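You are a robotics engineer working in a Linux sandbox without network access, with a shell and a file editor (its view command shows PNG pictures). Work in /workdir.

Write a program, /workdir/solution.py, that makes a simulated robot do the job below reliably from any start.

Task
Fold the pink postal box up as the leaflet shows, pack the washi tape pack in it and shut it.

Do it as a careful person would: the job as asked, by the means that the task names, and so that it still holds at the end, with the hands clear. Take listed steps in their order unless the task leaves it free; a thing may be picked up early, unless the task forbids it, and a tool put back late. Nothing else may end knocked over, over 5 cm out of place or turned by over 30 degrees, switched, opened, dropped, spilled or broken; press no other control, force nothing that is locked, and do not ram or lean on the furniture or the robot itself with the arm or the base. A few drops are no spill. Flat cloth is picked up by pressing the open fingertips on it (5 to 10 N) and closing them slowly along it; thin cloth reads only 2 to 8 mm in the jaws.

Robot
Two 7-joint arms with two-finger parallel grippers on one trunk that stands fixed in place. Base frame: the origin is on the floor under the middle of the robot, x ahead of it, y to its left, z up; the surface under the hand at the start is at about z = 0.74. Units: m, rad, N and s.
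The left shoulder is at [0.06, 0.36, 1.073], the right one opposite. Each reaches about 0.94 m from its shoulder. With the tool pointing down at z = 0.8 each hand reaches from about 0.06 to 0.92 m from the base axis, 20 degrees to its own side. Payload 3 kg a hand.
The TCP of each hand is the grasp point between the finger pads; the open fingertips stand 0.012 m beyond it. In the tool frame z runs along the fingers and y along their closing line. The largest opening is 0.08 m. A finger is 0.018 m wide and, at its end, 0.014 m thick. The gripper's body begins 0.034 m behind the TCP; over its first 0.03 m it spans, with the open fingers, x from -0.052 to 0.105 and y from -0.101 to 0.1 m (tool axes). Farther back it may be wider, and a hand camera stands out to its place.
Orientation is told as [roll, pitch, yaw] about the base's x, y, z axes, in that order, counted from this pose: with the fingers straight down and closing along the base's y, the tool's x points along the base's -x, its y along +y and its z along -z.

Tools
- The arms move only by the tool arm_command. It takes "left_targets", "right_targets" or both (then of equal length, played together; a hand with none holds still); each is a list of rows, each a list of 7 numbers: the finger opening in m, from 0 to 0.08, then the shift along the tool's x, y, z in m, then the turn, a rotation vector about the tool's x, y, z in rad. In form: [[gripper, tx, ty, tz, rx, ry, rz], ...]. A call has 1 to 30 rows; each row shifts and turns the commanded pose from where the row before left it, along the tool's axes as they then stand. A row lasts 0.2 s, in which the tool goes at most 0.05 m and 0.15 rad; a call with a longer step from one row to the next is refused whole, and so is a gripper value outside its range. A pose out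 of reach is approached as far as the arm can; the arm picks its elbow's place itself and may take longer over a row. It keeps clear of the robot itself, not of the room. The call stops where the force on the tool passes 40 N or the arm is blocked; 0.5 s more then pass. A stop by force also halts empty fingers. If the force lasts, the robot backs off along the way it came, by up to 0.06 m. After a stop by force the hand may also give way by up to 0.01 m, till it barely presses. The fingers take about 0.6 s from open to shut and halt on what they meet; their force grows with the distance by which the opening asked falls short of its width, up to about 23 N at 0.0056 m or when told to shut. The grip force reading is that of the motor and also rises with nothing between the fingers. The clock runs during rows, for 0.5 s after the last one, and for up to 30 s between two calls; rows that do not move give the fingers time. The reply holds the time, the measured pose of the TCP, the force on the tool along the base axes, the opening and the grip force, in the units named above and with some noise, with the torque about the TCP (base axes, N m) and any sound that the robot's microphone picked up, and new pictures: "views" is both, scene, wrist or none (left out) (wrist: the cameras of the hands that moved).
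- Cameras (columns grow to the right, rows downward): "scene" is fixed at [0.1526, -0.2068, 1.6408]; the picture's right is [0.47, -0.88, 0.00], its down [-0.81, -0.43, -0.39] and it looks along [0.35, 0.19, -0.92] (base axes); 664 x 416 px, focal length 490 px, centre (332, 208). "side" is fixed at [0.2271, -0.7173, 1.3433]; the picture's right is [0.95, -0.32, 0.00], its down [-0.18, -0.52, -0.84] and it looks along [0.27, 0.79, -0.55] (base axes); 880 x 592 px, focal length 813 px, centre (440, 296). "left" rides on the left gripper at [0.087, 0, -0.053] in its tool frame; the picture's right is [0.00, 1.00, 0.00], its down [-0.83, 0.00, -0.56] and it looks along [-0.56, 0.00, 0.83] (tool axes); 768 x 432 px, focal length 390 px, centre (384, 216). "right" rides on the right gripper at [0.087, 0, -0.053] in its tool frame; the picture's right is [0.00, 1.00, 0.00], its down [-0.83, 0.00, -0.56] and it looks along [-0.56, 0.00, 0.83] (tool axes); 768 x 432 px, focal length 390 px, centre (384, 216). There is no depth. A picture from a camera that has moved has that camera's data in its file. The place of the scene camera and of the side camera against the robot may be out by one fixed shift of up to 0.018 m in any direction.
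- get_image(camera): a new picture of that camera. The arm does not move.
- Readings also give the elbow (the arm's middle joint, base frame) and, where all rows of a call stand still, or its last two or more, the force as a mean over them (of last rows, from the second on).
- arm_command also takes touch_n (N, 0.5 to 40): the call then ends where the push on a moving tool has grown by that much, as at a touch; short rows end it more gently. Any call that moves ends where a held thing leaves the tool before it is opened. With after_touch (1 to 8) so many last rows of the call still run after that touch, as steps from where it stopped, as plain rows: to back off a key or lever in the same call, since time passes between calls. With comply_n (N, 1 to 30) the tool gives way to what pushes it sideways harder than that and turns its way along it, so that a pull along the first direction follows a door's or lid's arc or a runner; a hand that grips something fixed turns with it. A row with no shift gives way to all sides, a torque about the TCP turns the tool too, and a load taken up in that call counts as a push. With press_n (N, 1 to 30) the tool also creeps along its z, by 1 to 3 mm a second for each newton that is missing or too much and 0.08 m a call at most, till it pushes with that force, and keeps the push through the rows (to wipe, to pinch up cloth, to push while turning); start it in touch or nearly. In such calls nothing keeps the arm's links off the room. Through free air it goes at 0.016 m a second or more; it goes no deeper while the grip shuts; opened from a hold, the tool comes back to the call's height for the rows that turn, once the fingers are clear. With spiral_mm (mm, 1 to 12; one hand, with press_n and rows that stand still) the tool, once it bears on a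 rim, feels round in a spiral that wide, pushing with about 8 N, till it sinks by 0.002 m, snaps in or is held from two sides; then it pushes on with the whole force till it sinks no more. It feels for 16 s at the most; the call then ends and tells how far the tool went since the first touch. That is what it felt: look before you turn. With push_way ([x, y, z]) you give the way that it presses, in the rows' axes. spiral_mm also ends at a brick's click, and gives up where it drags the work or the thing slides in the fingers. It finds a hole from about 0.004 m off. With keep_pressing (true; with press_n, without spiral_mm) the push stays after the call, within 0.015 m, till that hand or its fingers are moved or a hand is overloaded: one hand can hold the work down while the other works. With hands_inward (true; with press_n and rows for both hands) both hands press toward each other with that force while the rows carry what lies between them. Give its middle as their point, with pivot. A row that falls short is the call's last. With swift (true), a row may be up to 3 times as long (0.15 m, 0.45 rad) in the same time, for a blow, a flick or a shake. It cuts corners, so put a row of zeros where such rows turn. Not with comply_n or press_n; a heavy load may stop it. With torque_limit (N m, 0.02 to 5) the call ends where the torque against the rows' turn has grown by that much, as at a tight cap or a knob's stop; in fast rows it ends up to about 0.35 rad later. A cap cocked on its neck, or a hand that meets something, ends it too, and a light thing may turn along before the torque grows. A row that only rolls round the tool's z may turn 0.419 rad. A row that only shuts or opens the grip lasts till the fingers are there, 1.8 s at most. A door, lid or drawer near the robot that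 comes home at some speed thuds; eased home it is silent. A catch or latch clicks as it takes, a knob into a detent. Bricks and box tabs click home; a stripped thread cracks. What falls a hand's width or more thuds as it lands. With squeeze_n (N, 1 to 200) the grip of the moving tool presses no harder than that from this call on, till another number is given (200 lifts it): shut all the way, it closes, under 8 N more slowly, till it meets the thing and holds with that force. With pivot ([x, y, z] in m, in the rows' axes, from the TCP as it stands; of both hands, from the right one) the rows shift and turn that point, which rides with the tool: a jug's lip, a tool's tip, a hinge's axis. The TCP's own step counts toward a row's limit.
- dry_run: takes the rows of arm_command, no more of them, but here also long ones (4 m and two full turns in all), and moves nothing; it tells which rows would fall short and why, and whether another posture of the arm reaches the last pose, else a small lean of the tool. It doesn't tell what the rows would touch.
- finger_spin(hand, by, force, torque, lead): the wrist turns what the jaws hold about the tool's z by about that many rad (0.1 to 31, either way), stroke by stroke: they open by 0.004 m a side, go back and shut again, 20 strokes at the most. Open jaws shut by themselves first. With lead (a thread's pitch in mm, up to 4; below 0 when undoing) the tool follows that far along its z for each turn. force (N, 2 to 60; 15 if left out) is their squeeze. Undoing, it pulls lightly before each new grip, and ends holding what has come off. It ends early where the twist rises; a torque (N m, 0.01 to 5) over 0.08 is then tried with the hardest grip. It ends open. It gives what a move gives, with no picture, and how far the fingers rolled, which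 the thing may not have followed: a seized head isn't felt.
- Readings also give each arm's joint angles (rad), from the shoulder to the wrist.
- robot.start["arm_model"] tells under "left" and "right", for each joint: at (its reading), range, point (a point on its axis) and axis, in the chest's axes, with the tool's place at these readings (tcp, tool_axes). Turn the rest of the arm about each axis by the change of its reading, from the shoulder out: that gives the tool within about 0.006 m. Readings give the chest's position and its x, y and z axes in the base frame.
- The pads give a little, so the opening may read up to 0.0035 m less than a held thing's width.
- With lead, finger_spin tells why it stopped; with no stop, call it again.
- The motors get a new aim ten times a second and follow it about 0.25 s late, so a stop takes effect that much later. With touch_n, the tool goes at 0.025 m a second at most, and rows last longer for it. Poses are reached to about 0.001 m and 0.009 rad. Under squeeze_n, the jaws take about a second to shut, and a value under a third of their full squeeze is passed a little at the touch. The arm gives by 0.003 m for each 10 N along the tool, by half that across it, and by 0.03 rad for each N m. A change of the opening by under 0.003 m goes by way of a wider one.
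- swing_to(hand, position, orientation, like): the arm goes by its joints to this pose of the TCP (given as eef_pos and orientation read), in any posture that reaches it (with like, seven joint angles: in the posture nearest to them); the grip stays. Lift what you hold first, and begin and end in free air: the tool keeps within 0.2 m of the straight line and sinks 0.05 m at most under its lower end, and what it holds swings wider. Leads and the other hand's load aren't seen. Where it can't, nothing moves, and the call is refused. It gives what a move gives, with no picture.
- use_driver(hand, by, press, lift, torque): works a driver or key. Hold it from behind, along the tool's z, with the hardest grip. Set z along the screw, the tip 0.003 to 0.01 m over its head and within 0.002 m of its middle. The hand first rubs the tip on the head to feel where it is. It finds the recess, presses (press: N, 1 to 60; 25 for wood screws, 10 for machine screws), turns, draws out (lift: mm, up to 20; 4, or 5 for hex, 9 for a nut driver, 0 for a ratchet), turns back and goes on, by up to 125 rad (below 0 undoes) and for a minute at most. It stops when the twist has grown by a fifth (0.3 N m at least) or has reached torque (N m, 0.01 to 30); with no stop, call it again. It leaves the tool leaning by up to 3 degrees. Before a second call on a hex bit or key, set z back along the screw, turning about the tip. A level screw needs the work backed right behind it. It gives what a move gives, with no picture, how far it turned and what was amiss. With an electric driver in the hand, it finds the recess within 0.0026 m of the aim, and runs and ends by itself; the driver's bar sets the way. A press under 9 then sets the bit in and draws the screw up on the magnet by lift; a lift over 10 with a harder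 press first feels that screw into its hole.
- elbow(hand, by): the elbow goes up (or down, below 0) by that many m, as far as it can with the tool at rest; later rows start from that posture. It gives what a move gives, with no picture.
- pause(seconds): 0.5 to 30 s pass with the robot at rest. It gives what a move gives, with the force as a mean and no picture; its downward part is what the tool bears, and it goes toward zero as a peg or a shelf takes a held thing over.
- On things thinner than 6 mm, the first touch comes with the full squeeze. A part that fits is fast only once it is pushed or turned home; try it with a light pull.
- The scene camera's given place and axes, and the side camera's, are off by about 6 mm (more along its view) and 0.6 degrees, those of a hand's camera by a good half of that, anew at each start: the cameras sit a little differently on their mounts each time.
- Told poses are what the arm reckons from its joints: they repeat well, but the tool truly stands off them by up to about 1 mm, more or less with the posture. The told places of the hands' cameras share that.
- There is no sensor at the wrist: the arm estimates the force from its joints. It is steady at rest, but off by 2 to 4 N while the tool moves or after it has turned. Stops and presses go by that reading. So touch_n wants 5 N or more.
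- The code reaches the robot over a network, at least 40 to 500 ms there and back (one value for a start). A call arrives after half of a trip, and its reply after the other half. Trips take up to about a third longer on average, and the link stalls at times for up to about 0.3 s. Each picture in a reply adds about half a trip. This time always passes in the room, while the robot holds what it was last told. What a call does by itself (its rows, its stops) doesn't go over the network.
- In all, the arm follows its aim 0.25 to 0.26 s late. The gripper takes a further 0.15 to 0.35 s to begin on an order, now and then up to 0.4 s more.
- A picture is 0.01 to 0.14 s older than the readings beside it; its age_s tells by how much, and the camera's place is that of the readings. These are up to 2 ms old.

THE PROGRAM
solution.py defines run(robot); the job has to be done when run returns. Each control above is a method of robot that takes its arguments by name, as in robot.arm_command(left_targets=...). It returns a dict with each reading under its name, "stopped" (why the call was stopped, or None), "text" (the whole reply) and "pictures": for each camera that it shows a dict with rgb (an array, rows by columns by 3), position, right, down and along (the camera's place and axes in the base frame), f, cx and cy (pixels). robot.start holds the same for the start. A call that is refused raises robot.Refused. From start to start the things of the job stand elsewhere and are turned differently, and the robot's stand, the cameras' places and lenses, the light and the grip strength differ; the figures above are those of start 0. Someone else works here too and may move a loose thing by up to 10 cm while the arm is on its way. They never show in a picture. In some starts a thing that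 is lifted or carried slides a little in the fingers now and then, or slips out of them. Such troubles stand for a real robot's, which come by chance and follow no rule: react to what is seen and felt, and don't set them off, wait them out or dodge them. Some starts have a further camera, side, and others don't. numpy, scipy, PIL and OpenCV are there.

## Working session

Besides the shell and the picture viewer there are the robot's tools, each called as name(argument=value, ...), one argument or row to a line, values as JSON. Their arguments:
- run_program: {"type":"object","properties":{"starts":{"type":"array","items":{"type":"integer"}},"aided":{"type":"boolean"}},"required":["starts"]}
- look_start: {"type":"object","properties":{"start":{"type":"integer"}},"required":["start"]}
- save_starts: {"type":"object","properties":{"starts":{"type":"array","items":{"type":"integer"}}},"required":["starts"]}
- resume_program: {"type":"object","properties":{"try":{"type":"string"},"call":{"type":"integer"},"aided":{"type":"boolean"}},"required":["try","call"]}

Start 0 reads:
t: 0.0
left_eef_pos: [0.508, 0.1755, 0.9885]
left_orientation: [0.0, 0.0, 0.004]
left_force: [0.0, 0.0, 0.0]
left_torque: [0.0, 0.0, 0.0]
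left_grip_width: 0.08
left_finger_force: 0.1
left_joint angles: [0.279, -0.077, 0.112, 2.391, 0.012, 0.827, 0.384]
left_elbow: [0.112, 0.335, 1.394]
right_eef_pos: [0.5882, -0.3705, 1.0524]
right_orientation: [0.0, 0.0, 0.002]
right_force: [0.0, 0.0, 0.0]
right_torque: [0.0, 0.0, 0.0]
right_grip_width: 0.08
right_finger_force: 0.1
right_joint angles: [-0.019, -0.038, -0.002, 2.166, 0.0, 1.014, -0.021]
right_elbow: [0.13, -0.3609, 1.3919]
chest position: [-0.0, 0.0001, 1.0728]
chest axes: [[1.0, 0.0004, 0.0], [-0.0004, 1.0, 0.0], [0.0, 0.0, 1.0]]
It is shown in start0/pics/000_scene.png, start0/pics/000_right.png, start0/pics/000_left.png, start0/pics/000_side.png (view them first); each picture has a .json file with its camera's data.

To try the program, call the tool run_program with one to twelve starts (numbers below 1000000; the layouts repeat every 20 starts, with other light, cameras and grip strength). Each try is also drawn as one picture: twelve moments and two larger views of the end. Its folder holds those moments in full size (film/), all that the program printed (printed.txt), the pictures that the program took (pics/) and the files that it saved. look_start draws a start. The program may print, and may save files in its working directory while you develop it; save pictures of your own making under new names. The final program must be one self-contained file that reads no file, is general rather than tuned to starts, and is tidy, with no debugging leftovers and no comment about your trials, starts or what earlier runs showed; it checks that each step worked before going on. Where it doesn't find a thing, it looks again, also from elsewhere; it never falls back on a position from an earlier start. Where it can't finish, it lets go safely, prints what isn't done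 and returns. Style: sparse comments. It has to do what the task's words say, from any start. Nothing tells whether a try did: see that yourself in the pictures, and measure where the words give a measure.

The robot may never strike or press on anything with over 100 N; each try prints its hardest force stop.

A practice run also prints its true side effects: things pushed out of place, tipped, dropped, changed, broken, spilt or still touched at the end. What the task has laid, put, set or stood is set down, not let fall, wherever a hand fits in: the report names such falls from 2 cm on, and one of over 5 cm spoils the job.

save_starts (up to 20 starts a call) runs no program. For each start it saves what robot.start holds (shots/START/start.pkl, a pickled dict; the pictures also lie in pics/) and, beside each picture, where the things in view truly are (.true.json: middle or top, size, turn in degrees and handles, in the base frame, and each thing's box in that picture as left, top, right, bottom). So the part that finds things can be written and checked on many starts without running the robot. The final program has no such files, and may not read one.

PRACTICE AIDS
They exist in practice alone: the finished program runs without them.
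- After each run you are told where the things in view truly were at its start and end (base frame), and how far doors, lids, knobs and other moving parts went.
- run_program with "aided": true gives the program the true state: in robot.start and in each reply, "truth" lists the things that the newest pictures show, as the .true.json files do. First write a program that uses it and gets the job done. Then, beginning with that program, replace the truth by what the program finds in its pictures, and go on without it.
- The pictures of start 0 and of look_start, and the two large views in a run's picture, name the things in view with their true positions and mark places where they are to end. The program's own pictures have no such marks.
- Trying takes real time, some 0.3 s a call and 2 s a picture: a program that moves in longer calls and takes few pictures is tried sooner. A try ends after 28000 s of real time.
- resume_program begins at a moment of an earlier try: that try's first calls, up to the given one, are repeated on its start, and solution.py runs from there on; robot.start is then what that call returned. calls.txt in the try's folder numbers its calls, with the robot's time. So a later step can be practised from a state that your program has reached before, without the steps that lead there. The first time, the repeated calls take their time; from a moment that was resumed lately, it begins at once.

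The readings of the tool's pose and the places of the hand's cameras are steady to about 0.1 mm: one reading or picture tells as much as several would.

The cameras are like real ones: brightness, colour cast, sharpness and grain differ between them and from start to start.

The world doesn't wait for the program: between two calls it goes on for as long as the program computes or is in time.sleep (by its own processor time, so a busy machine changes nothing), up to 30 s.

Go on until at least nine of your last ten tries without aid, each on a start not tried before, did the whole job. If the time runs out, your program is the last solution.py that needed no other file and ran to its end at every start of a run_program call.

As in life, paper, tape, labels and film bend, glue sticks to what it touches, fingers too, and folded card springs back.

```bash
cd /workdir; ls -laR . | head -50; cat start0/pics/*.json; nproc; python3 -V
```

```text
.:
total 16
drwxr-xr-x  4 agent agent 4096 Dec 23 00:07 .
drwxr-xr-x 22 root  root  4096 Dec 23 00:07 ..
drwxr-xr-x  2 agent agent 4096 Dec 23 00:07 pics
drwxr-xr-x  3 agent agent 4096 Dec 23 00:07 start0

./pics:
total 8
drwxr-xr-x 2 agent agent 4096 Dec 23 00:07 .
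drwxr-xr-x 4 agent agent 4096 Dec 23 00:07 ..

./start0:
total 12
drwxr-xr-x 3 agent agent 4096 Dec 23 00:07 .
drwxr-xr-x 4 agent agent 4096 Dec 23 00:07 ..
drwxr-xr-x 2 agent agent 4096 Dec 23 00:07 pics

./start0/pics:
total 1960
drwxr-xr-x 2 agent agent   4096 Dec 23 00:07 .
drwxr-xr-x 3 agent agent   4096 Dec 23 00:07 ..
-rw-r--r-- 1 agent agent    194 Jan  1  1970 000_left.json
-rw-r--r-- 1 agent agent 384357 Jan  1  1970 000_left.png
-rw-r--r-- 1 agent agent    196 Jan  1  1970 000_right.json
-rw-r--r-- 1 agent agent 528942 Jan  1  1970 000_right.png
-rw-r--r-- 1 agent agent    199 Jan  1  1970 000_scene.json
-rw-r--r-- 1 agent agent 419351 Jan  1  1970 000_scene.png
-rw-r--r-- 1 agent agent    198 Jan  1  1970 000_side.json
-rw-r--r-- 1 agent agent 639020 Jan  1  1970 000_side.png
{"position": [0.4208, 0.1754, 1.0422], "right": [-0.0037, 1.0, 0.0009], "down": [0.8268, 0.0027, 0.5626], "along": [0.5626, 0.0029, -0.8268], "f": 390.3, "cx": 384.0, "cy": 216.0, "age_s": 0.04}{"position": [0.5022, -0.3708, 1.1054], "right": [-0.0025, 1.0, 0.0011], "down": [0.8266, 0.0014, 0.5629], "along": [0.5629, 0.0023, -0.8266], "f": 390.3, "cx": 384.0, "cy": 216.0, "age_s": 0.016}{"position": [0.1526, -0.2068, 1.6408], "right": [0.4704, -0.8824, 0.0], "down": [-0.8112, -0.4324, -0.3937], "along": [0.3475, 0.1852, -0.9192], "f": 489.9, "cx": 332.0, "cy": 208.0, "age_s": 0.016}{"position": [0.2271, -0.7173, 1.3433], "right": [0.9467, -0.3222, 0.0], "down": [-0.176, -0.5172, -0.8376], "along": [0.2698, 0.7929, -0.5463], "f": 813.3, "cx": 440.0, "cy": 296.0, "age_s": 0.025}2
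Python 3.13.15
```

View /workdir/start0/pics/000_scene.png

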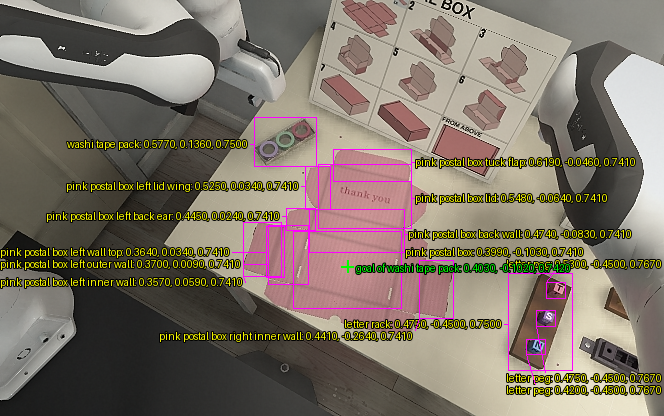

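View /workdir/start0/pics/000_side.png

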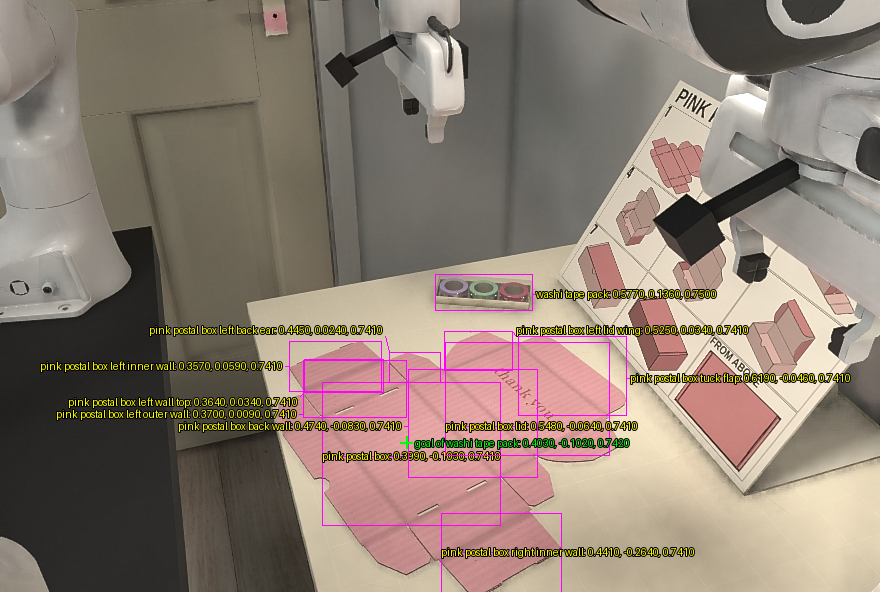

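View /workdir/start0/pics/000_left.png

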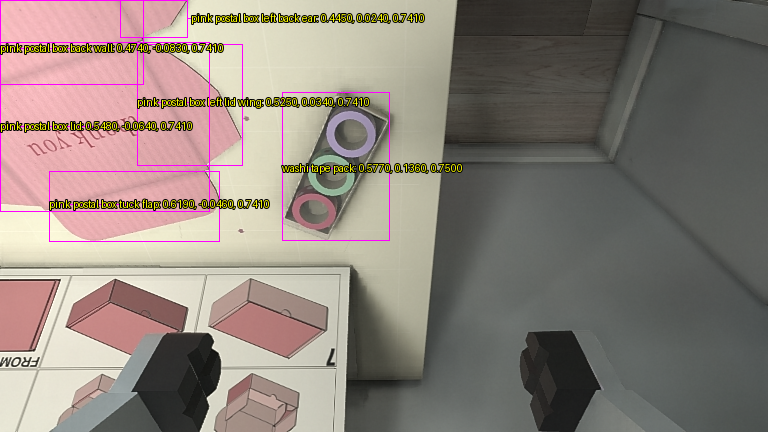

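View /workdir/start0/pics/000_right.png

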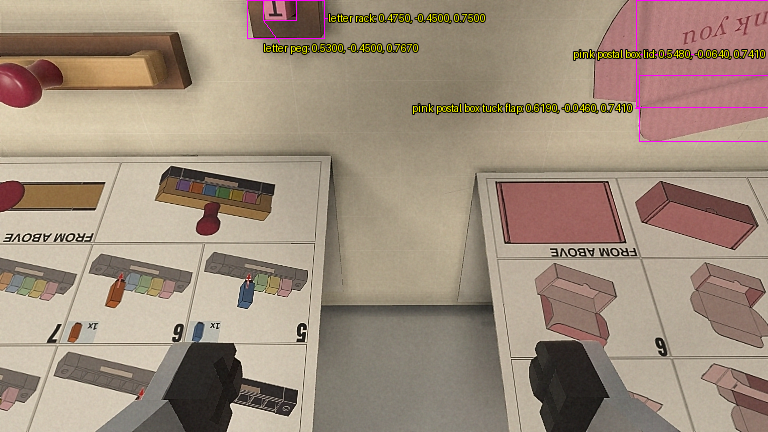

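save_starts(
  starts=[0,1,2,3,4,5,6,7,8,9,10,11,12,13,14,15,16,17,18,19],
)

```text
shots/0: start.pkl, pics/000_scene.true.json, pics/000_right.true.json, pics/000_left.true.json, pics/000_side.true.json
shots/1: start.pkl, pics/000_scene.true.json, pics/000_right.true.json, pics/000_left.true.json, pics/000_side.true.json
shots/2: start.pkl, pics/000_scene.true.json, pics/000_right.true.json, pics/000_left.true.json, pics/000_side.true.json
shots/3: start.pkl, pics/000_scene.true.json, pics/000_right.true.json, pics/000_left.true.json, pics/000_side.true.json
shots/4: start.pkl, pics/000_scene.true.json, pics/000_right.true.json, pics/000_left.true.json, pics/000_side.true.json
shots/5: start.pkl, pics/000_scene.true.json, pics/000_right.true.json, pics/000_left.true.json, pics/000_side.true.json
shots/6: start.pkl, pics/000_scene.true.json, pics/000_right.true.json, pics/000_left.true.json, pics/000_side.true.json
shots/7: start.pkl, pics/000_scene.true.json, pics/000_right.true.json, pics/000_left.true.json, pics/000_side.true.json
shots/8: start.pkl, pics/000_scene.true.json, pics/000_right.true.json, pics/000_left.true.json, pics/000_side.true.json
shots/9: start.pkl, pics/000_scene.true.json, pics/000_right.true.json, pics/000_left.true.json, pics/000_side.true.json
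shots/10: start.pkl, pics/000_scene.true.json, pics/000_right.true.json, pics/000_left.true.json, pics/000_side.true.json
shots/11: start.pkl, pics/000_scene.true.json, pics/000_right.true.json, pics/000_left.true.json, pics/000_side.true.json
shots/12: start.pkl, pics/000_scene.true.json, pics/000_right.true.json, pics/000_left.true.json, pics/000_side.true.json
shots/13: start.pkl, pics/000_scene.true.json, pics/000_right.true.json, pics/000_left.true.json, pics/000_side.true.json
shots/14: start.pkl, pics/000_scene.true.json, pics/000_right.true.json, pics/000_left.true.json, pics/000_side.true.json
shots/15: start.pkl, pics/000_scene.true.json, pics/000_right.true.json, pics/000_left.true.json, pics/000_side.true.json
shots/16: start.pkl, pics/000_scene.true.json, pics/000_right.true.json, pics/000_left.true.json, pics/000_side.true.json
shots/17: start.pkl, pics/000_scene.true.json, pics/000_right.true.json, pics/000_left.true.json, pics/000_side.true.json
shots/18: start.pkl, pics/000_scene.true.json, pics/000_right.true.json, pics/000_left.true.json, pics/000_side.true.json
shots/19: start.pkl, pics/000_scene.true.json, pics/000_right.true.json, pics/000_left.true.json, pics/000_side.true.json
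```

```bash
cd /workdir; ls shots/0 shots/0/pics; cat shots/0/pics/000_scene.true.json; echo; python3 -c "
import pickle
s=pickle.load(open('shots/0/start.pkl','rb'))
for k,v in s.items():
    if k!='pictures': print(k, v)
print(s['pictures'].keys())
"
```

```text
shots/0:
pics
start.pkl

shots/0/pics:
000_left.json
000_left.png
000_left.true.json
000_right.json
000_right.png
000_right.true.json
000_scene.json
000_scene.png
000_scene.true.json
000_side.json
000_side.png
000_side.true.json
{"time_s": 0.0, "things": [{"name": "pink postal box", "centre": [0.399, -0.103, 0.741], "size": [0.181, 0.107, 0.002], "yaw": -75.0, "tilt": 0, "foot_top_z": [0.74, 0.742], "box": [293, 231, 401, 308]}, {"name": "washi tape pack", "centre": [0.577, 0.136, 0.75], "size": [0.124, 0.044, 0.02], "yaw": 153.0, "tilt": 0, "foot_top_z": [0.74, 0.76], "box": [254, 117, 316, 166]}, {"name": "pink postal box inside", "top": [0.403, -0.102, 0.742], "size": [0.142, 0.081], "yaw": -75.0}, {"name": "pink postal box left lid wing", "centre": [0.525, 0.034, 0.741], "handles": [[0.533, 0.05, 0.741]], "moves": "turns", "axis": [0.97, 0.25, 0.0], "pivot": [0.527, 0.016, 0.741], "now": 0.0, "shut_open": [90.0, 0.0], "box": [305, 166, 330, 209]}, {"name": "pink postal box left back ear", "centre": [0.445, 0.024, 0.741], "handles": [[0.436, 0.041, 0.741]], "moves": "turns", "axis": [0.97, 0.25, 0.0], "pivot": [0.452, 0.003, 0.741], "now": 0.0, "shut_open": [90.0, 0.0], "box": [286, 208, 315, 230]}, {"name": "letter peg", "centre": [0.53, -0.45, 0.767], "size": [0.016, 0.016, 0.042], "yaw": -90.0, "tilt": 0, "foot_top_z": [0.746, 0.788], "box": [546, 282, 565, 298]}, {"name": "pink postal box left inner wall", "centre": [0.357, 0.059, 0.741], "handles": [[0.353, 0.075, 0.741]], "moves": "turns", "axis": [0.97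, 0.25, 0.0], "pivot": [0.363, 0.036, 0.741], "now": 0.0, "shut_open": [90.0, 0.0], "box": [243, 222, 281, 276]}, {"name": "letter peg", "centre": [0.475, -0.45, 0.767], "size": [0.016, 0.016, 0.042], "yaw": -90.0, "tilt": 0, "foot_top_z": [0.746, 0.788], "box": [536, 310, 555, 326]}, {"name": "pink postal box left wall top", "centre": [0.364, 0.034, 0.741], "moves": "turns", "axis": [0.97, 0.25, 0.0], "pivot": [0.364, 0.032, 0.741], "now": 0.0, "shut_open": [90.0, 0.0], "box": [266, 226, 284, 277]}, {"name": "pink postal box left outer wall", "centre": [0.37, 0.009, 0.741], "moves": "turns", "axis": [0.97, 0.25, 0.0], "pivot": [0.376, -0.015, 0.741], "now": 0.0, "shut_open": [90.0, 0.0], "box": [268, 225, 308, 284]}, {"name": "letter rack", "centre": [0.475, -0.45, 0.75], "size": [0.056, 0.16, 0.02], "yaw": -90.0, "tilt": 0, "foot_top_z": [0.74, 0.76], "box": [508, 273, 572, 370]}, {"name": "letter peg", "centre": [0.42, -0.45, 0.767], "size": [0.016, 0.016, 0.042], "yaw": -90.0, "tilt": 0, "foot_top_z": [0.746, 0.788], "box": [526, 339, 545, 354]}, {"name": "pink postal box lid", "centre": [0.548, -0.064, 0.741], "moves": "turns", "axis": [0.25, -0.97, 0.0], "pivot": [0.497, -0.077, 0.741], "now": -0.0, "shut_open": [90.0, 0.0], "box": [318, 164, 411, 228]}, {"name": "pink postal box tuck flap", "centre": [0.619, -0.046, 0.741], "handles": [[0.632, -0.042, 0.741]], "moves": "turns", "axis": [0.25, -0.97, 0.0], "pivot": [0.599, -0.051, 0.741], "now": -0.0, "shut_open": [90.0, 0.0], "box": [333, 149, 411, 181]}, {"name": "pink postal box back wall", "centre": [0.474, -0.083, 0.741], "moves": "turns", "axis": [0.25, -0.97, 0.0], "pivot": [0.451, -0.089, 0.741], "now": -0.0, "shut_open": [90.0, 0.0], "box": [309, 209, 404, 252]}, {"name": "pink postal box right inner wall",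 "centre": [0.441, -0.264, 0.741], "handles": [[0.445, -0.28, 0.741]], "moves": "turns", "axis": [-0.97, -0.25, 0.0], "pivot": [0.435, -0.242, 0.741], "now": 0.0, "shut_open": [90.0, 0.0], "box": [419, 260, 453, 318]}]}
stopped None
text t: 0.0
left_eef_pos: [0.508, 0.1755, 0.9885]
left_orientation: [0.0, 0.0, 0.004]
left_force: [0.0, 0.0, 0.0]
left_torque: [0.0, 0.0, 0.0]
left_grip_width: 0.08
left_finger_force: 0.1
left_joint angles: [0.279, -0.077, 0.112, 2.391, 0.012, 0.827, 0.384]
left_elbow: [0.112, 0.335, 1.394]
right_eef_pos: [0.5882, -0.3705, 1.0524]
right_orientation: [0.0, 0.0, 0.002]
right_force: [0.0, 0.0, 0.0]
right_torque: [0.0, 0.0, 0.0]
right_grip_width: 0.08
right_finger_force: 0.1
right_joint angles: [-0.019, -0.038, -0.002, 2.166, 0.0, 1.014, -0.021]
right_elbow: [0.13, -0.3609, 1.3919]
chest position: [-0.0, 0.0001, 1.0728]
chest axes: [[1.0, 0.0004, 0.0], [-0.0004, 1.0, 0.0], [0.0, 0.0, 1.0]]
t 0.0
left_eef_pos [0.508, 0.1755, 0.9885]
left_orientation [0.0, 0.0, 0.004]
left_force [0.0, 0.0, 0.0]
left_torque [0.0, 0.0, 0.0]
left_grip_width 0.08
left_finger_force 0.1
left_joint angles [0.279, -0.077, 0.112, 2.391, 0.012, 0.827, 0.384]
left_elbow [0.112, 0.335, 1.394]
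right_eef_pos [0.5882, -0.3705, 1.0524]
right_orientation [0.0, 0.0, 0.002]
right_force [0.0, 0.0, 0.0]
right_torque [0.0, 0.0, 0.0]
right_grip_width 0.08
right_finger_force 0.1
right_joint angles [-0.019, -0.038, -0.002, 2.166, 0.0, 1.014, -0.021]
right_elbow [0.13, -0.3609, 1.3919]
chest position [-0.0, 0.0001, 1.0728]
chest axes [[1.0, 0.0004, 0.0], [-0.0004, 1.0, 0.0], [0.0, 0.0, 1.0]]
arm_model {'left': {'at': [0.2796, -0.07749, 0.11118, 2.3911, 0.01152, 0.82711, 0.38485], 'range': [[-2.86234, 2.86234], [-1.72788, 1.72788], [-2.86234, 2.86234], [0.10472, 3.03687], [-2.86234, 2.86234], [-0.57596, 3.12414], [-3.64774, 2.07694]], 'point': [[0.06, 0.36, 0.0], [0.06, 0.36, 0.0], [0.0365, 0.3668, 0.3151], [0.1125, 0.3354, 0.3214], [0.4263, 0.2081, 0.1223], [0.4263, 0.2081, 0.1223], [0.508, 0.1753, 0.0154]], 'axis': [[0.0, 0.0, -1.0], [0.276, 0.9612, 0.0], [0.0744, -0.0214, -0.997], [0.3806, 0.9247, 0.0086], [-0.6831, 0.2748, 0.6766], [0.3733, 0.9277, 0.0001], [-0.0005, 0.0001, 1.0]], 'slides': [False, False, False, False, False, False, False], 'tcp': [0.508, 0.1753, -0.0846], 'tool_axes': [[-1.0, -0.0023, -0.0005], [-0.0023, 1.0, -0.0001], [0.0005, -0.0001, -1.0]]}, 'right': {'at': [-0.01885, -0.03822, -0.00122, 2.16526, -0.00017, 1.01369, -0.02042], 'range': [[-2.86234, 2.86234], [-1.72788, 1.72788], [-2.86234, 2.86234], [0.10472, 3.03687], [-2.86234, 2.86234], [-0.57596, 3.12414], [-3.64774, 2.07694]], 'point': [[0.06, -0.36, 0.0], [0.06, -0.36, 0.0], [0.0479, -0.3598, 0.3158], [0.1304, -0.3614, 0.3189], [0.4999, -0.3688, 0.1862], [0.4999, -0.3688, 0.1862], [0.588, -0.3706, 0.0793]], 'axis': [[0.0, 0.0, 1.0], [0.0188, 0.9998, 0.0], [-0.0382, 0.0007, 0.9993], [0.02, 0.9998, 0.0], [0.8491, -0.017, -0.528], [0.0199, 0.9998, -0.0001], [0.0008, -0.0001, -1.0]], 'slides': [False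, False, False, False, False, False, False], 'tcp': [0.5881, -0.3706, -0.0207], 'tool_axes': [[-1.0, -0.0006, -0.0008], [-0.0006, 1.0, -0.0001], [0.0008, -0.0001, -1.0]]}}
dict_keys(['scene', 'right', 'left', 'side'])
```

```bash
cd /workdir; python3 -c "
from PIL import Image
import os
for k in range(2):
    W=Image.new('RGB',(664*3,416*4))
    for i in range(10):
        im=Image.open(f'shots/{k*10+i}/pics/000_scene.png'); print(im.size, os.listdir(f'shots/{k*10+i}/pics'))
        W.paste(im.resize((664,416)),((i%3)*664,(i//3)*416))
    W.save(f'pics/all{k}.png')
"; pip list 2>/dev/null
```

```text
(664, 416) ['000_scene.png', '000_left.json', '000_left.png', '000_side.true.json', '000_scene.json', '000_scene.true.json', '000_right.true.json', '000_right.png', '000_left.true.json', '000_side.json', '000_right.json', '000_side.png']
(664, 416) ['000_scene.png', '000_left.json', '000_left.png', '000_side.true.json', '000_scene.json', '000_scene.true.json', '000_right.true.json', '000_right.png', '000_left.true.json', '000_side.json', '000_right.json', '000_side.png']
(664, 416) ['000_scene.png', '000_left.json', '000_left.png', '000_side.true.json', '000_scene.json', '000_scene.true.json', '000_right.true.json', '000_right.png', '000_left.true.json', '000_side.json', '000_right.json', '000_side.png']
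(664, 416) ['000_scene.png', '000_left.json', '000_left.png', '000_side.true.json', '000_scene.json', '000_scene.true.json', '000_right.true.json', '000_right.png', '000_left.true.json', '000_side.json', '000_right.json', '000_side.png']
(664, 416) ['000_scene.png', '000_left.json', '000_left.png', '000_side.true.json', '000_scene.json', '000_scene.true.json', '000_right.true.json', '000_right.png', '000_left.true.json', '000_side.json', '000_right.json', '000_side.png']
(664, 416) ['000_scene.png', '000_left.json', '000_left.png', '000_side.true.json', '000_scene.json', '000_scene.true.json', '000_right.true.json', '000_right.png', '000_left.true.json', '000_side.json', '000_right.json', '000_side.png']
(664, 416) ['000_scene.png', '000_left.json', '000_left.png', '000_side.true.json', '000_scene.json', '000_scene.true.json', '000_right.true.json', '000_right.png', '000_left.true.json', '000_side.json', '000_right.json', '000_side.png']
(664, 416) ['000_scene.png', '000_left.json', '000_left.png', '000_side.true.json', '000_scene.json', '000_scene.true.json', '000_right.true.json', '000_right.png', '000_left.true.json', '000_side.json', '000_right.json', '000_side.png']
(664, 416) ['000_scene.png', '000_left.json', '000_left.png', '000_side.true.json', '000_scene.json', '000_scene.true.json', '000_right.true.json', '000_right.png', '000_left.true.json', '000_side.json', '000_right.json', '000_side.png']
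(664, 416) ['000_scene.png', '000_left.json', '000_left.png', '000_side.true.json', '000_scene.json', '000_scene.true.json', '000_right.true.json', '000_right.png', '000_left.true.json', '000_side.json', '000_right.json', '000_side.png']
(664, 416) ['000_scene.png', '000_left.json', '000_left.png', '000_side.true.json', '000_scene.json', '000_scene.true.json', '000_right.true.json', '000_right.png', '000_left.true.json', '000_side.json', '000_right.json', '000_side.png']
(664, 416) ['000_scene.png', '000_left.json', '000_left.png', '000_side.true.json', '000_scene.json', '000_scene.true.json', '000_right.true.json', '000_right.png', '000_left.true.json', '000_side.json', '000_right.json', '000_side.png']
(664, 416) ['000_scene.png', '000_left.json', '000_left.png', '000_side.true.json', '000_scene.json', '000_scene.true.json', '000_right.true.json', '000_right.png', '000_left.true.json', '000_side.json', '000_right.json', '000_side.png']
(664, 416) ['000_scene.png', '000_left.json', '000_left.png', '000_side.true.json', '000_scene.json', '000_scene.true.json', '000_right.true.json', '000_right.png', '000_left.true.json', '000_side.json', '000_right.json', '000_side.png']
(664, 416) ['000_scene.png', '000_left.json', '000_left.png', '000_side.true.json', '000_scene.json', '000_scene.true.json', '000_right.true.json', '000_right.png', '000_left.true.json', '000_side.json', '000_right.json', '000_side.png']
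(664, 416) ['000_scene.png', '000_left.json', '000_left.png', '000_side.true.json', '000_scene.json', '000_scene.true.json', '000_right.true.json', '000_right.png', '000_left.true.json', '000_side.json', '000_right.json', '000_side.png']
(664, 416) ['000_scene.png', '000_left.json', '000_left.png', '000_side.true.json', '000_scene.json', '000_scene.true.json', '000_right.true.json', '000_right.png', '000_left.true.json', '000_side.json', '000_right.json', '000_side.png']
(664, 416) ['000_scene.png', '000_left.json', '000_left.png', '000_side.true.json', '000_scene.json', '000_scene.true.json', '000_right.true.json', '000_right.png', '000_left.true.json', '000_side.json', '000_right.json', '000_side.png']
(664, 416) ['000_scene.png', '000_left.json', '000_left.png', '000_side.true.json', '000_scene.json', '000_scene.true.json', '000_right.true.json', '000_right.png', '000_left.true.json', '000_side.json', '000_right.json', '000_side.png']
(664, 416) ['000_scene.png', '000_left.json', '000_left.png', '000_side.true.json', '000_scene.json', '000_scene.true.json', '000_right.true.json', '000_right.png', '000_left.true.json', '000_side.json', '000_right.json', '000_side.png']
```

View /workdir/pics/all0.png

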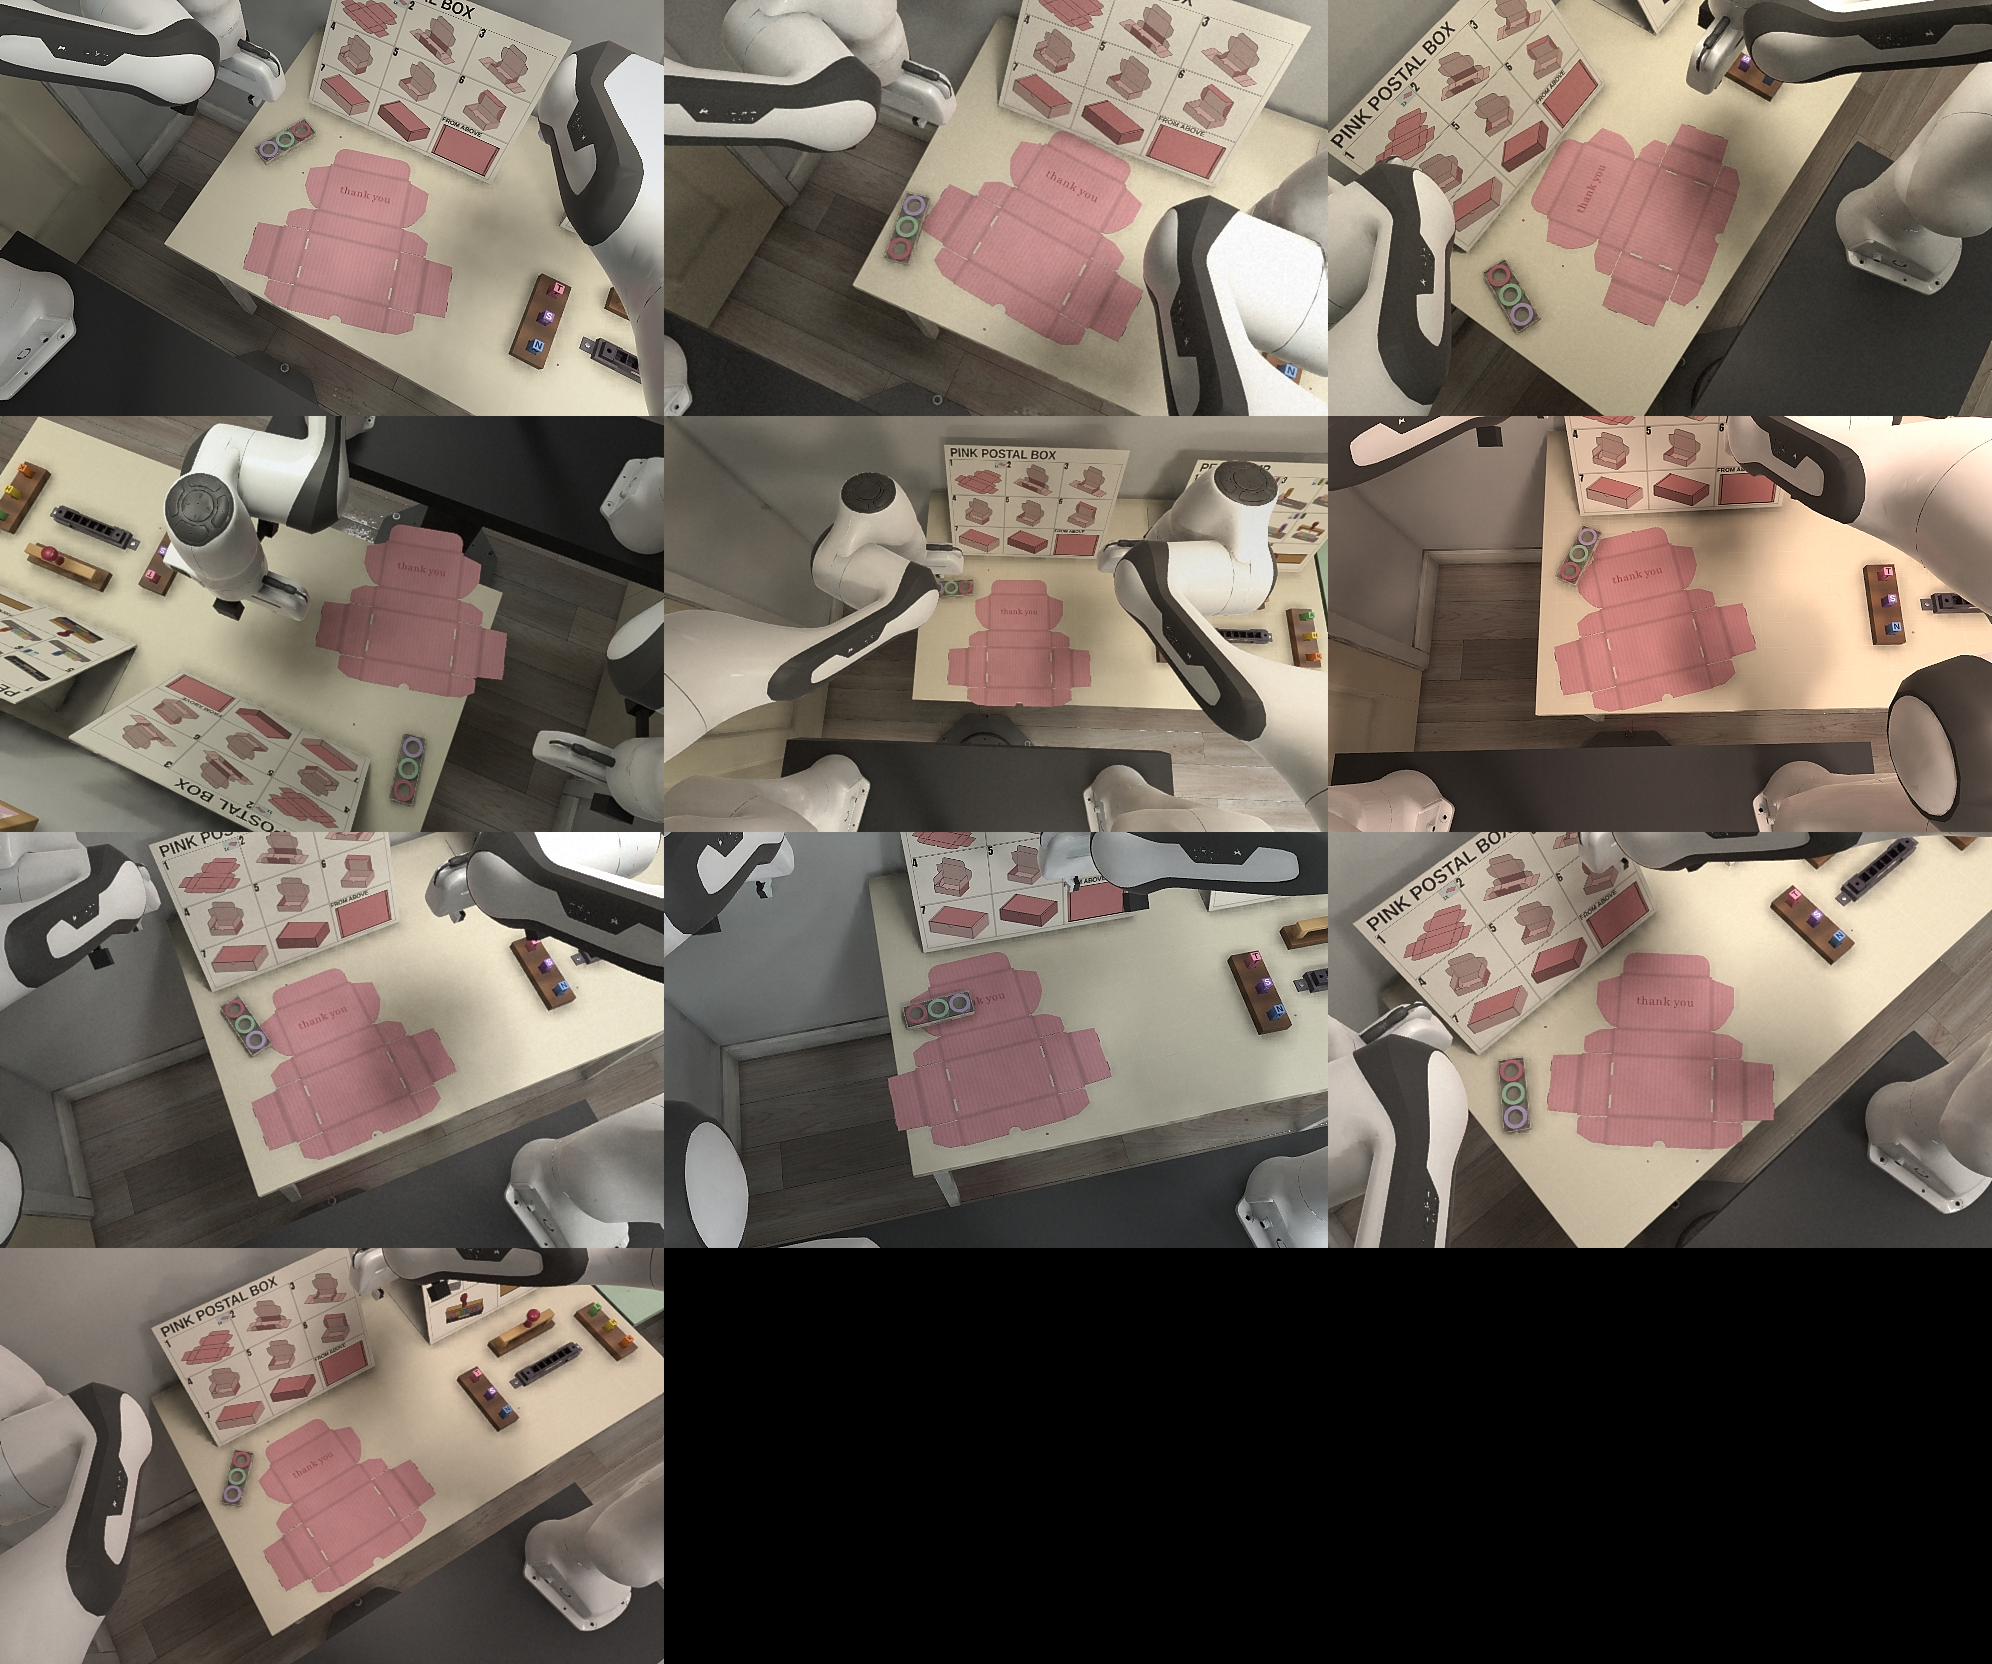

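View /workdir/pics/all1.png

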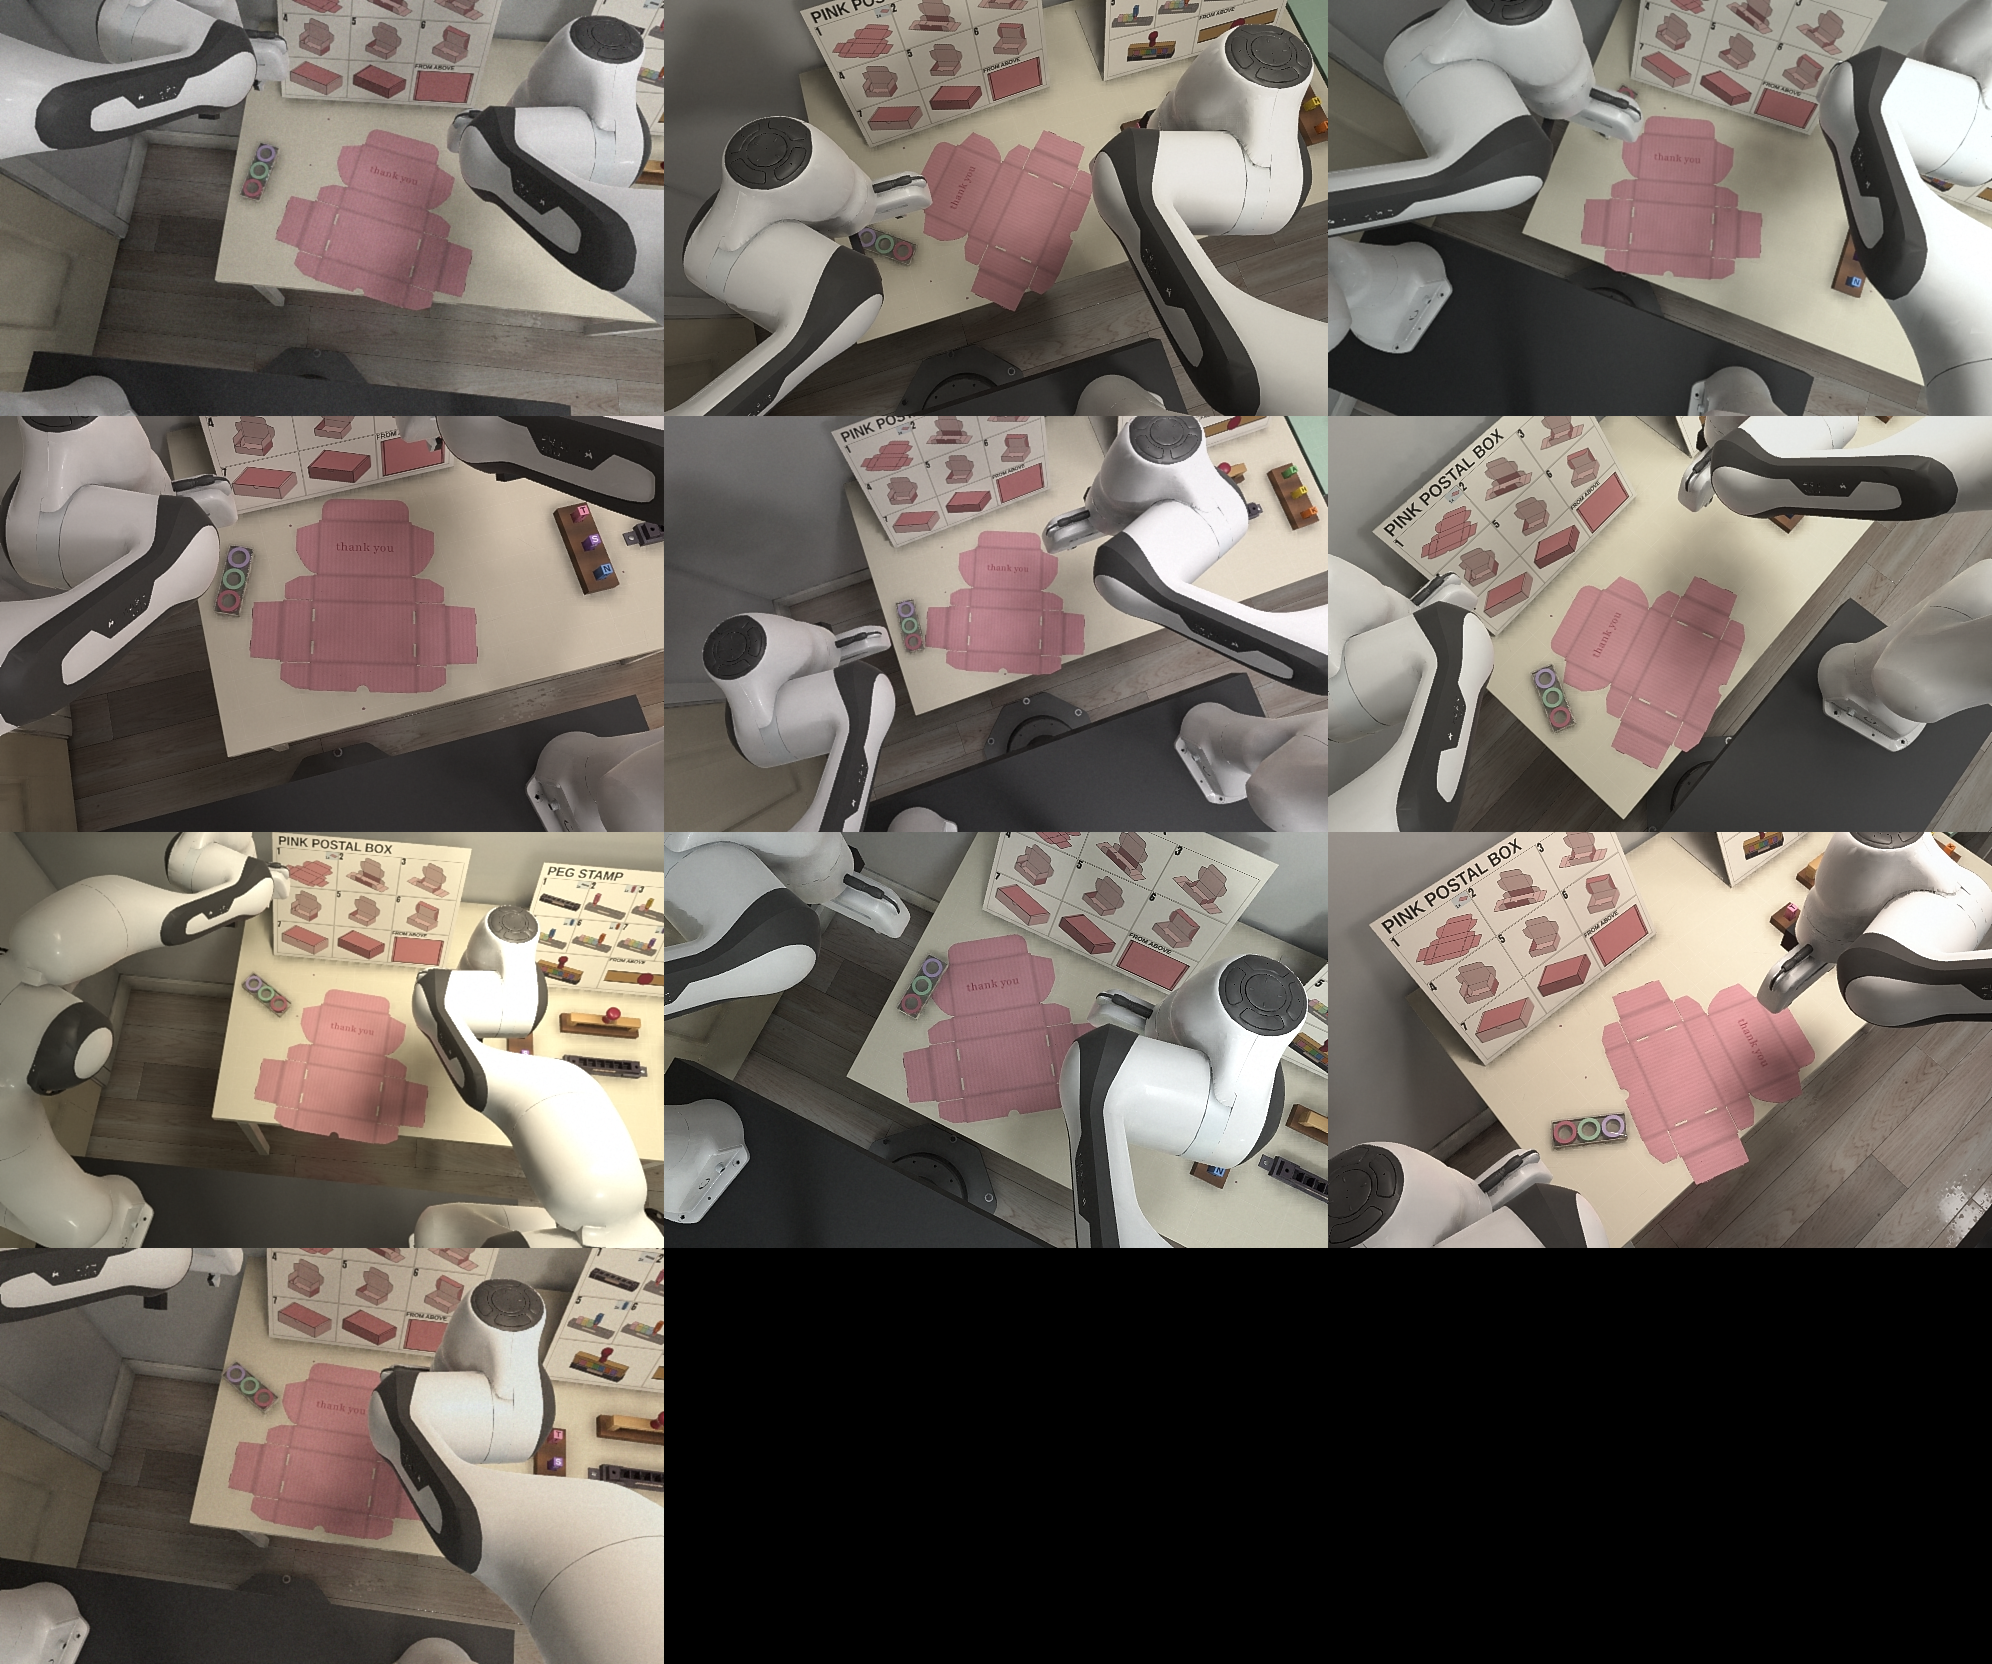

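```bash
cd /workdir; python3 -c "
import json,pickle
for i in range(20):
    T={}
    for c in ['scene','side','left','right']:
        for t in json.load(open(f'shots/{i}/pics/000_{c}.true.json'))['things']:
            T[t['name']]=t
    s=pickle.load(open(f'shots/{i}/start.pkl','rb'))
    b=T.get('pink postal box');w=T.get('washi tape pack')
    print(i,b and (b['centre'],b['size'],b['yaw']),w and (w['centre'],w['size'],w['yaw']), s['left_eef_pos'],s['right_eef_pos'],s['chest position'], [n for n in T if 'pink' not in n and 'washi' not in n])
"; python3 -c "import mujoco" ; python3 -c "import cv2,scipy,numpy;print(cv2.__version__,scipy.__version__,numpy.__version__)"; python3 -c "import matplotlib"; which gcc g++ cc; free -g
```

```text
0 ([0.399, -0.103, 0.741], [0.181, 0.107, 0.002], -75.0) ([0.577, 0.136, 0.75], [0.124, 0.044, 0.02], 153.0) [0.508, 0.1755, 0.9885] [0.5882, -0.3705, 1.0524] [-0.0, 0.0001, 1.0728] ['letter peg', 'letter rack']
1 ([0.486, -0.123, 0.741], [0.181, 0.107, 0.002], -97.0) ([0.45, 0.088, 0.751], [0.124, 0.044, 0.02], 9.0) [0.5425, 0.126, 0.9788] [0.4925, -0.3682, 1.0041] [0.0, -0.0001, 1.0729] ['letter peg']
2 ([0.377, -0.158, 0.741], [0.181, 0.107, 0.002], -78.0) ([0.524, 0.111, 0.75], [0.124, 0.044, 0.02], 158.0) [0.6149, 0.1587, 0.9968] [0.3934, -0.3333, 1.02] [-0.0, -0.0002, 1.073] ['letter peg', 'letter rack', 'leaflet']
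3 ([0.494, -0.013, 0.741], [0.181, 0.107, 0.002], 102.0) ([0.733, 0.068, 0.75], [0.124, 0.044, 0.02], -172.0) [0.644, 0.2608, 1.0195] [0.5883, -0.2844, 0.994] [-0.0002, 0.0, 1.0731] ['leaflet', 'letter peg', 'letter rack']
4 ([0.369, -0.101, 0.741], [0.181, 0.107, 0.002], -89.0) ([0.583, 0.094, 0.75], [0.124, 0.044, 0.02], 95.0) [0.532, 0.131, 1.0039] [0.5248, -0.3149, 1.0578] [0.0, 0.0001, 1.0731] ['letter peg']
5 ([0.348, -0.098, 0.741], [0.181, 0.107, 0.002], -78.0) ([0.541, 0.052, 0.751], [0.124, 0.044, 0.02], -25.0) [0.6371, 0.1068, 1.0647] [0.5912, -0.3065, 0.9989] [-0.0001, 0.0001, 1.073] ['leaflet', 'letter peg', 'letter rack']
6 ([0.345, -0.104, 0.741], [0.181, 0.107, 0.002], -89.0) ([0.536, 0.048, 0.751], [0.124, 0.044, 0.02], -167.0) [0.6687, 0.2013, 0.9728] [0.44, -0.3319, 1.0697] [0.0001, -0.0002, 1.0732] ['leaflet', 'letter peg', 'letter rack']
7 ([0.362, 0.055, 0.741], [0.181, 0.107, 0.002], -87.0) ([0.508, 0.138, 0.752], [0.124, 0.044, 0.02], -86.0) [0.5693, 0.3809, 1.0732] [0.5271, -0.1294, 1.0321] [0.0, 0.0001, 1.0729] ['leaflet', 'letter peg']
8 ([0.379, -0.09, 0.741], [0.181, 0.107, 0.002], -134.0) ([0.532, 0.106, 0.75], [0.124, 0.044, 0.02], 148.0) [0.5177, 0.1978, 1.0787] [0.6088, -0.2595, 1.0199] [0.0001, -0.0002, 1.0731] ['leaflet', 'letter peg']
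9 ([0.339, -0.023, 0.741], [0.181, 0.107, 0.002], -88.0) ([0.55, 0.141, 0.75], [0.124, 0.044, 0.02], 139.0) [0.541, 0.3098, 1.0769] [0.6047, -0.2735, 1.0633] [-0.0002, -0.0, 1.0731] ['leaflet', 'letter peg', 'letter rack']
10 ([0.424, -0.123, 0.741], [0.181, 0.107, 0.002], -102.0) ([0.556, 0.122, 0.75], [0.124, 0.044, 0.02], -12.0) [0.6128, 0.1424, 0.991] [0.5205, -0.3026, 0.9831] [-0.0, -0.0001, 1.073] ['letter peg', 'letter rack']
11 ([0.471, -0.323, 0.741], [0.181, 0.107, 0.002], -41.0) ([0.499, -0.021, 0.75], [0.124, 0.044, 0.02], 53.0) [0.4814, -0.0606, 1.0203] [0.4356, -0.4735, 1.0418] [-0.0, -0.0001, 1.0732] ['letter peg', 'letter rack']
12 ([0.347, -0.117, 0.741], [0.181, 0.107, 0.002], -74.0) ([0.546, 0.092, 0.75], [0.124, 0.044, 0.02], 167.0) [0.4053, 0.0644, 1.074] [0.5533, -0.3403, 1.0607] [-0.0001, 0.0001, 1.0729] ['letter peg', 'leaflet']
13 ([0.372, -0.085, 0.741], [0.181, 0.107, 0.002], -106.0) ([0.514, 0.109, 0.75], [0.124, 0.044, 0.02], -24.0) [0.4919, 0.1617, 0.9928] [0.5219, -0.248, 1.0398] [0.0, 0.0001, 1.0731] ['leaflet']
14 ([0.446, 0.014, 0.741], [0.181, 0.107, 0.002], -112.0) ([0.532, 0.226, 0.75], [0.124, 0.044, 0.02], -5.0) [0.4683, 0.3132, 0.9998] [0.5188, -0.1751, 1.0446] [-0.0, 0.0, 1.0729] []
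15 ([0.335, -0.146, 0.741], [0.181, 0.107, 0.002], -74.0) ([0.473, 0.057, 0.75], [0.124, 0.044, 0.02], -24.0) [0.5971, 0.1117, 0.9901] [0.4553, -0.3839, 1.002] [-0.0, 0.0, 1.0732] ['letter peg', 'letter rack']
16 ([0.359, -0.101, 0.741], [0.181, 0.107, 0.002], -94.0) ([0.578, 0.098, 0.75], [0.124, 0.044, 0.02], 55.0) [0.6825, 0.1385, 0.9832] [0.4634, -0.311, 1.0359] [0.0001, 0.0001, 1.0732] ['leaflet', 'letter peg', 'letter rack']
17 ([0.433, -0.08, 0.741], [0.181, 0.107, 0.002], -55.0) ([0.494, 0.127, 0.752], [0.124, 0.044, 0.02], -3.0) [0.4882, 0.1877, 1.0578] [0.5033, -0.2633, 1.0286] [-0.0001, 0.0001, 1.0729] ['letter peg', 'letter rack']
18 ([0.684, -0.105, 0.741], [0.181, 0.107, 0.002], 162.0) ([0.702, 0.075, 0.75], [0.124, 0.044, 0.02], -124.0) [0.622, 0.2599, 0.9812] [0.6046, -0.2748, 0.9735] [0.0001, 0.0, 1.0729] ['letter peg']
19 ([0.393, -0.122, 0.741], [0.181, 0.107, 0.002], -92.0) ([0.566, 0.063, 0.75], [0.124, 0.044, 0.02], 56.0) [0.6263, 0.1367, 1.016] [0.4597, -0.2892, 0.9869] [0.0, 0.0001, 1.0731] ['letter peg']
4.12.0 1.16.1 2.3.5
               total        used        free      shared  buff/cache   available
Mem:               3           0           3           0           0           3
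Swap:              0           0           0Traceback (most recent call last):
  File "<string>", line 1, in <module>
    import matplotlib
ModuleNotFoundError: No module named 'matplotlib'
which: no gcc in (/usr/local/sbin:/usr/local/bin:/usr/sbin:/usr/bin:/sbin:/bin)
which: no g++ in (/usr/local/sbin:/usr/local/bin:/usr/sbin:/usr/bin:/sbin:/bin)
which: no cc in (/usr/local/sbin:/usr/local/bin:/usr/sbin:/usr/bin:/sbin:/bin)
```

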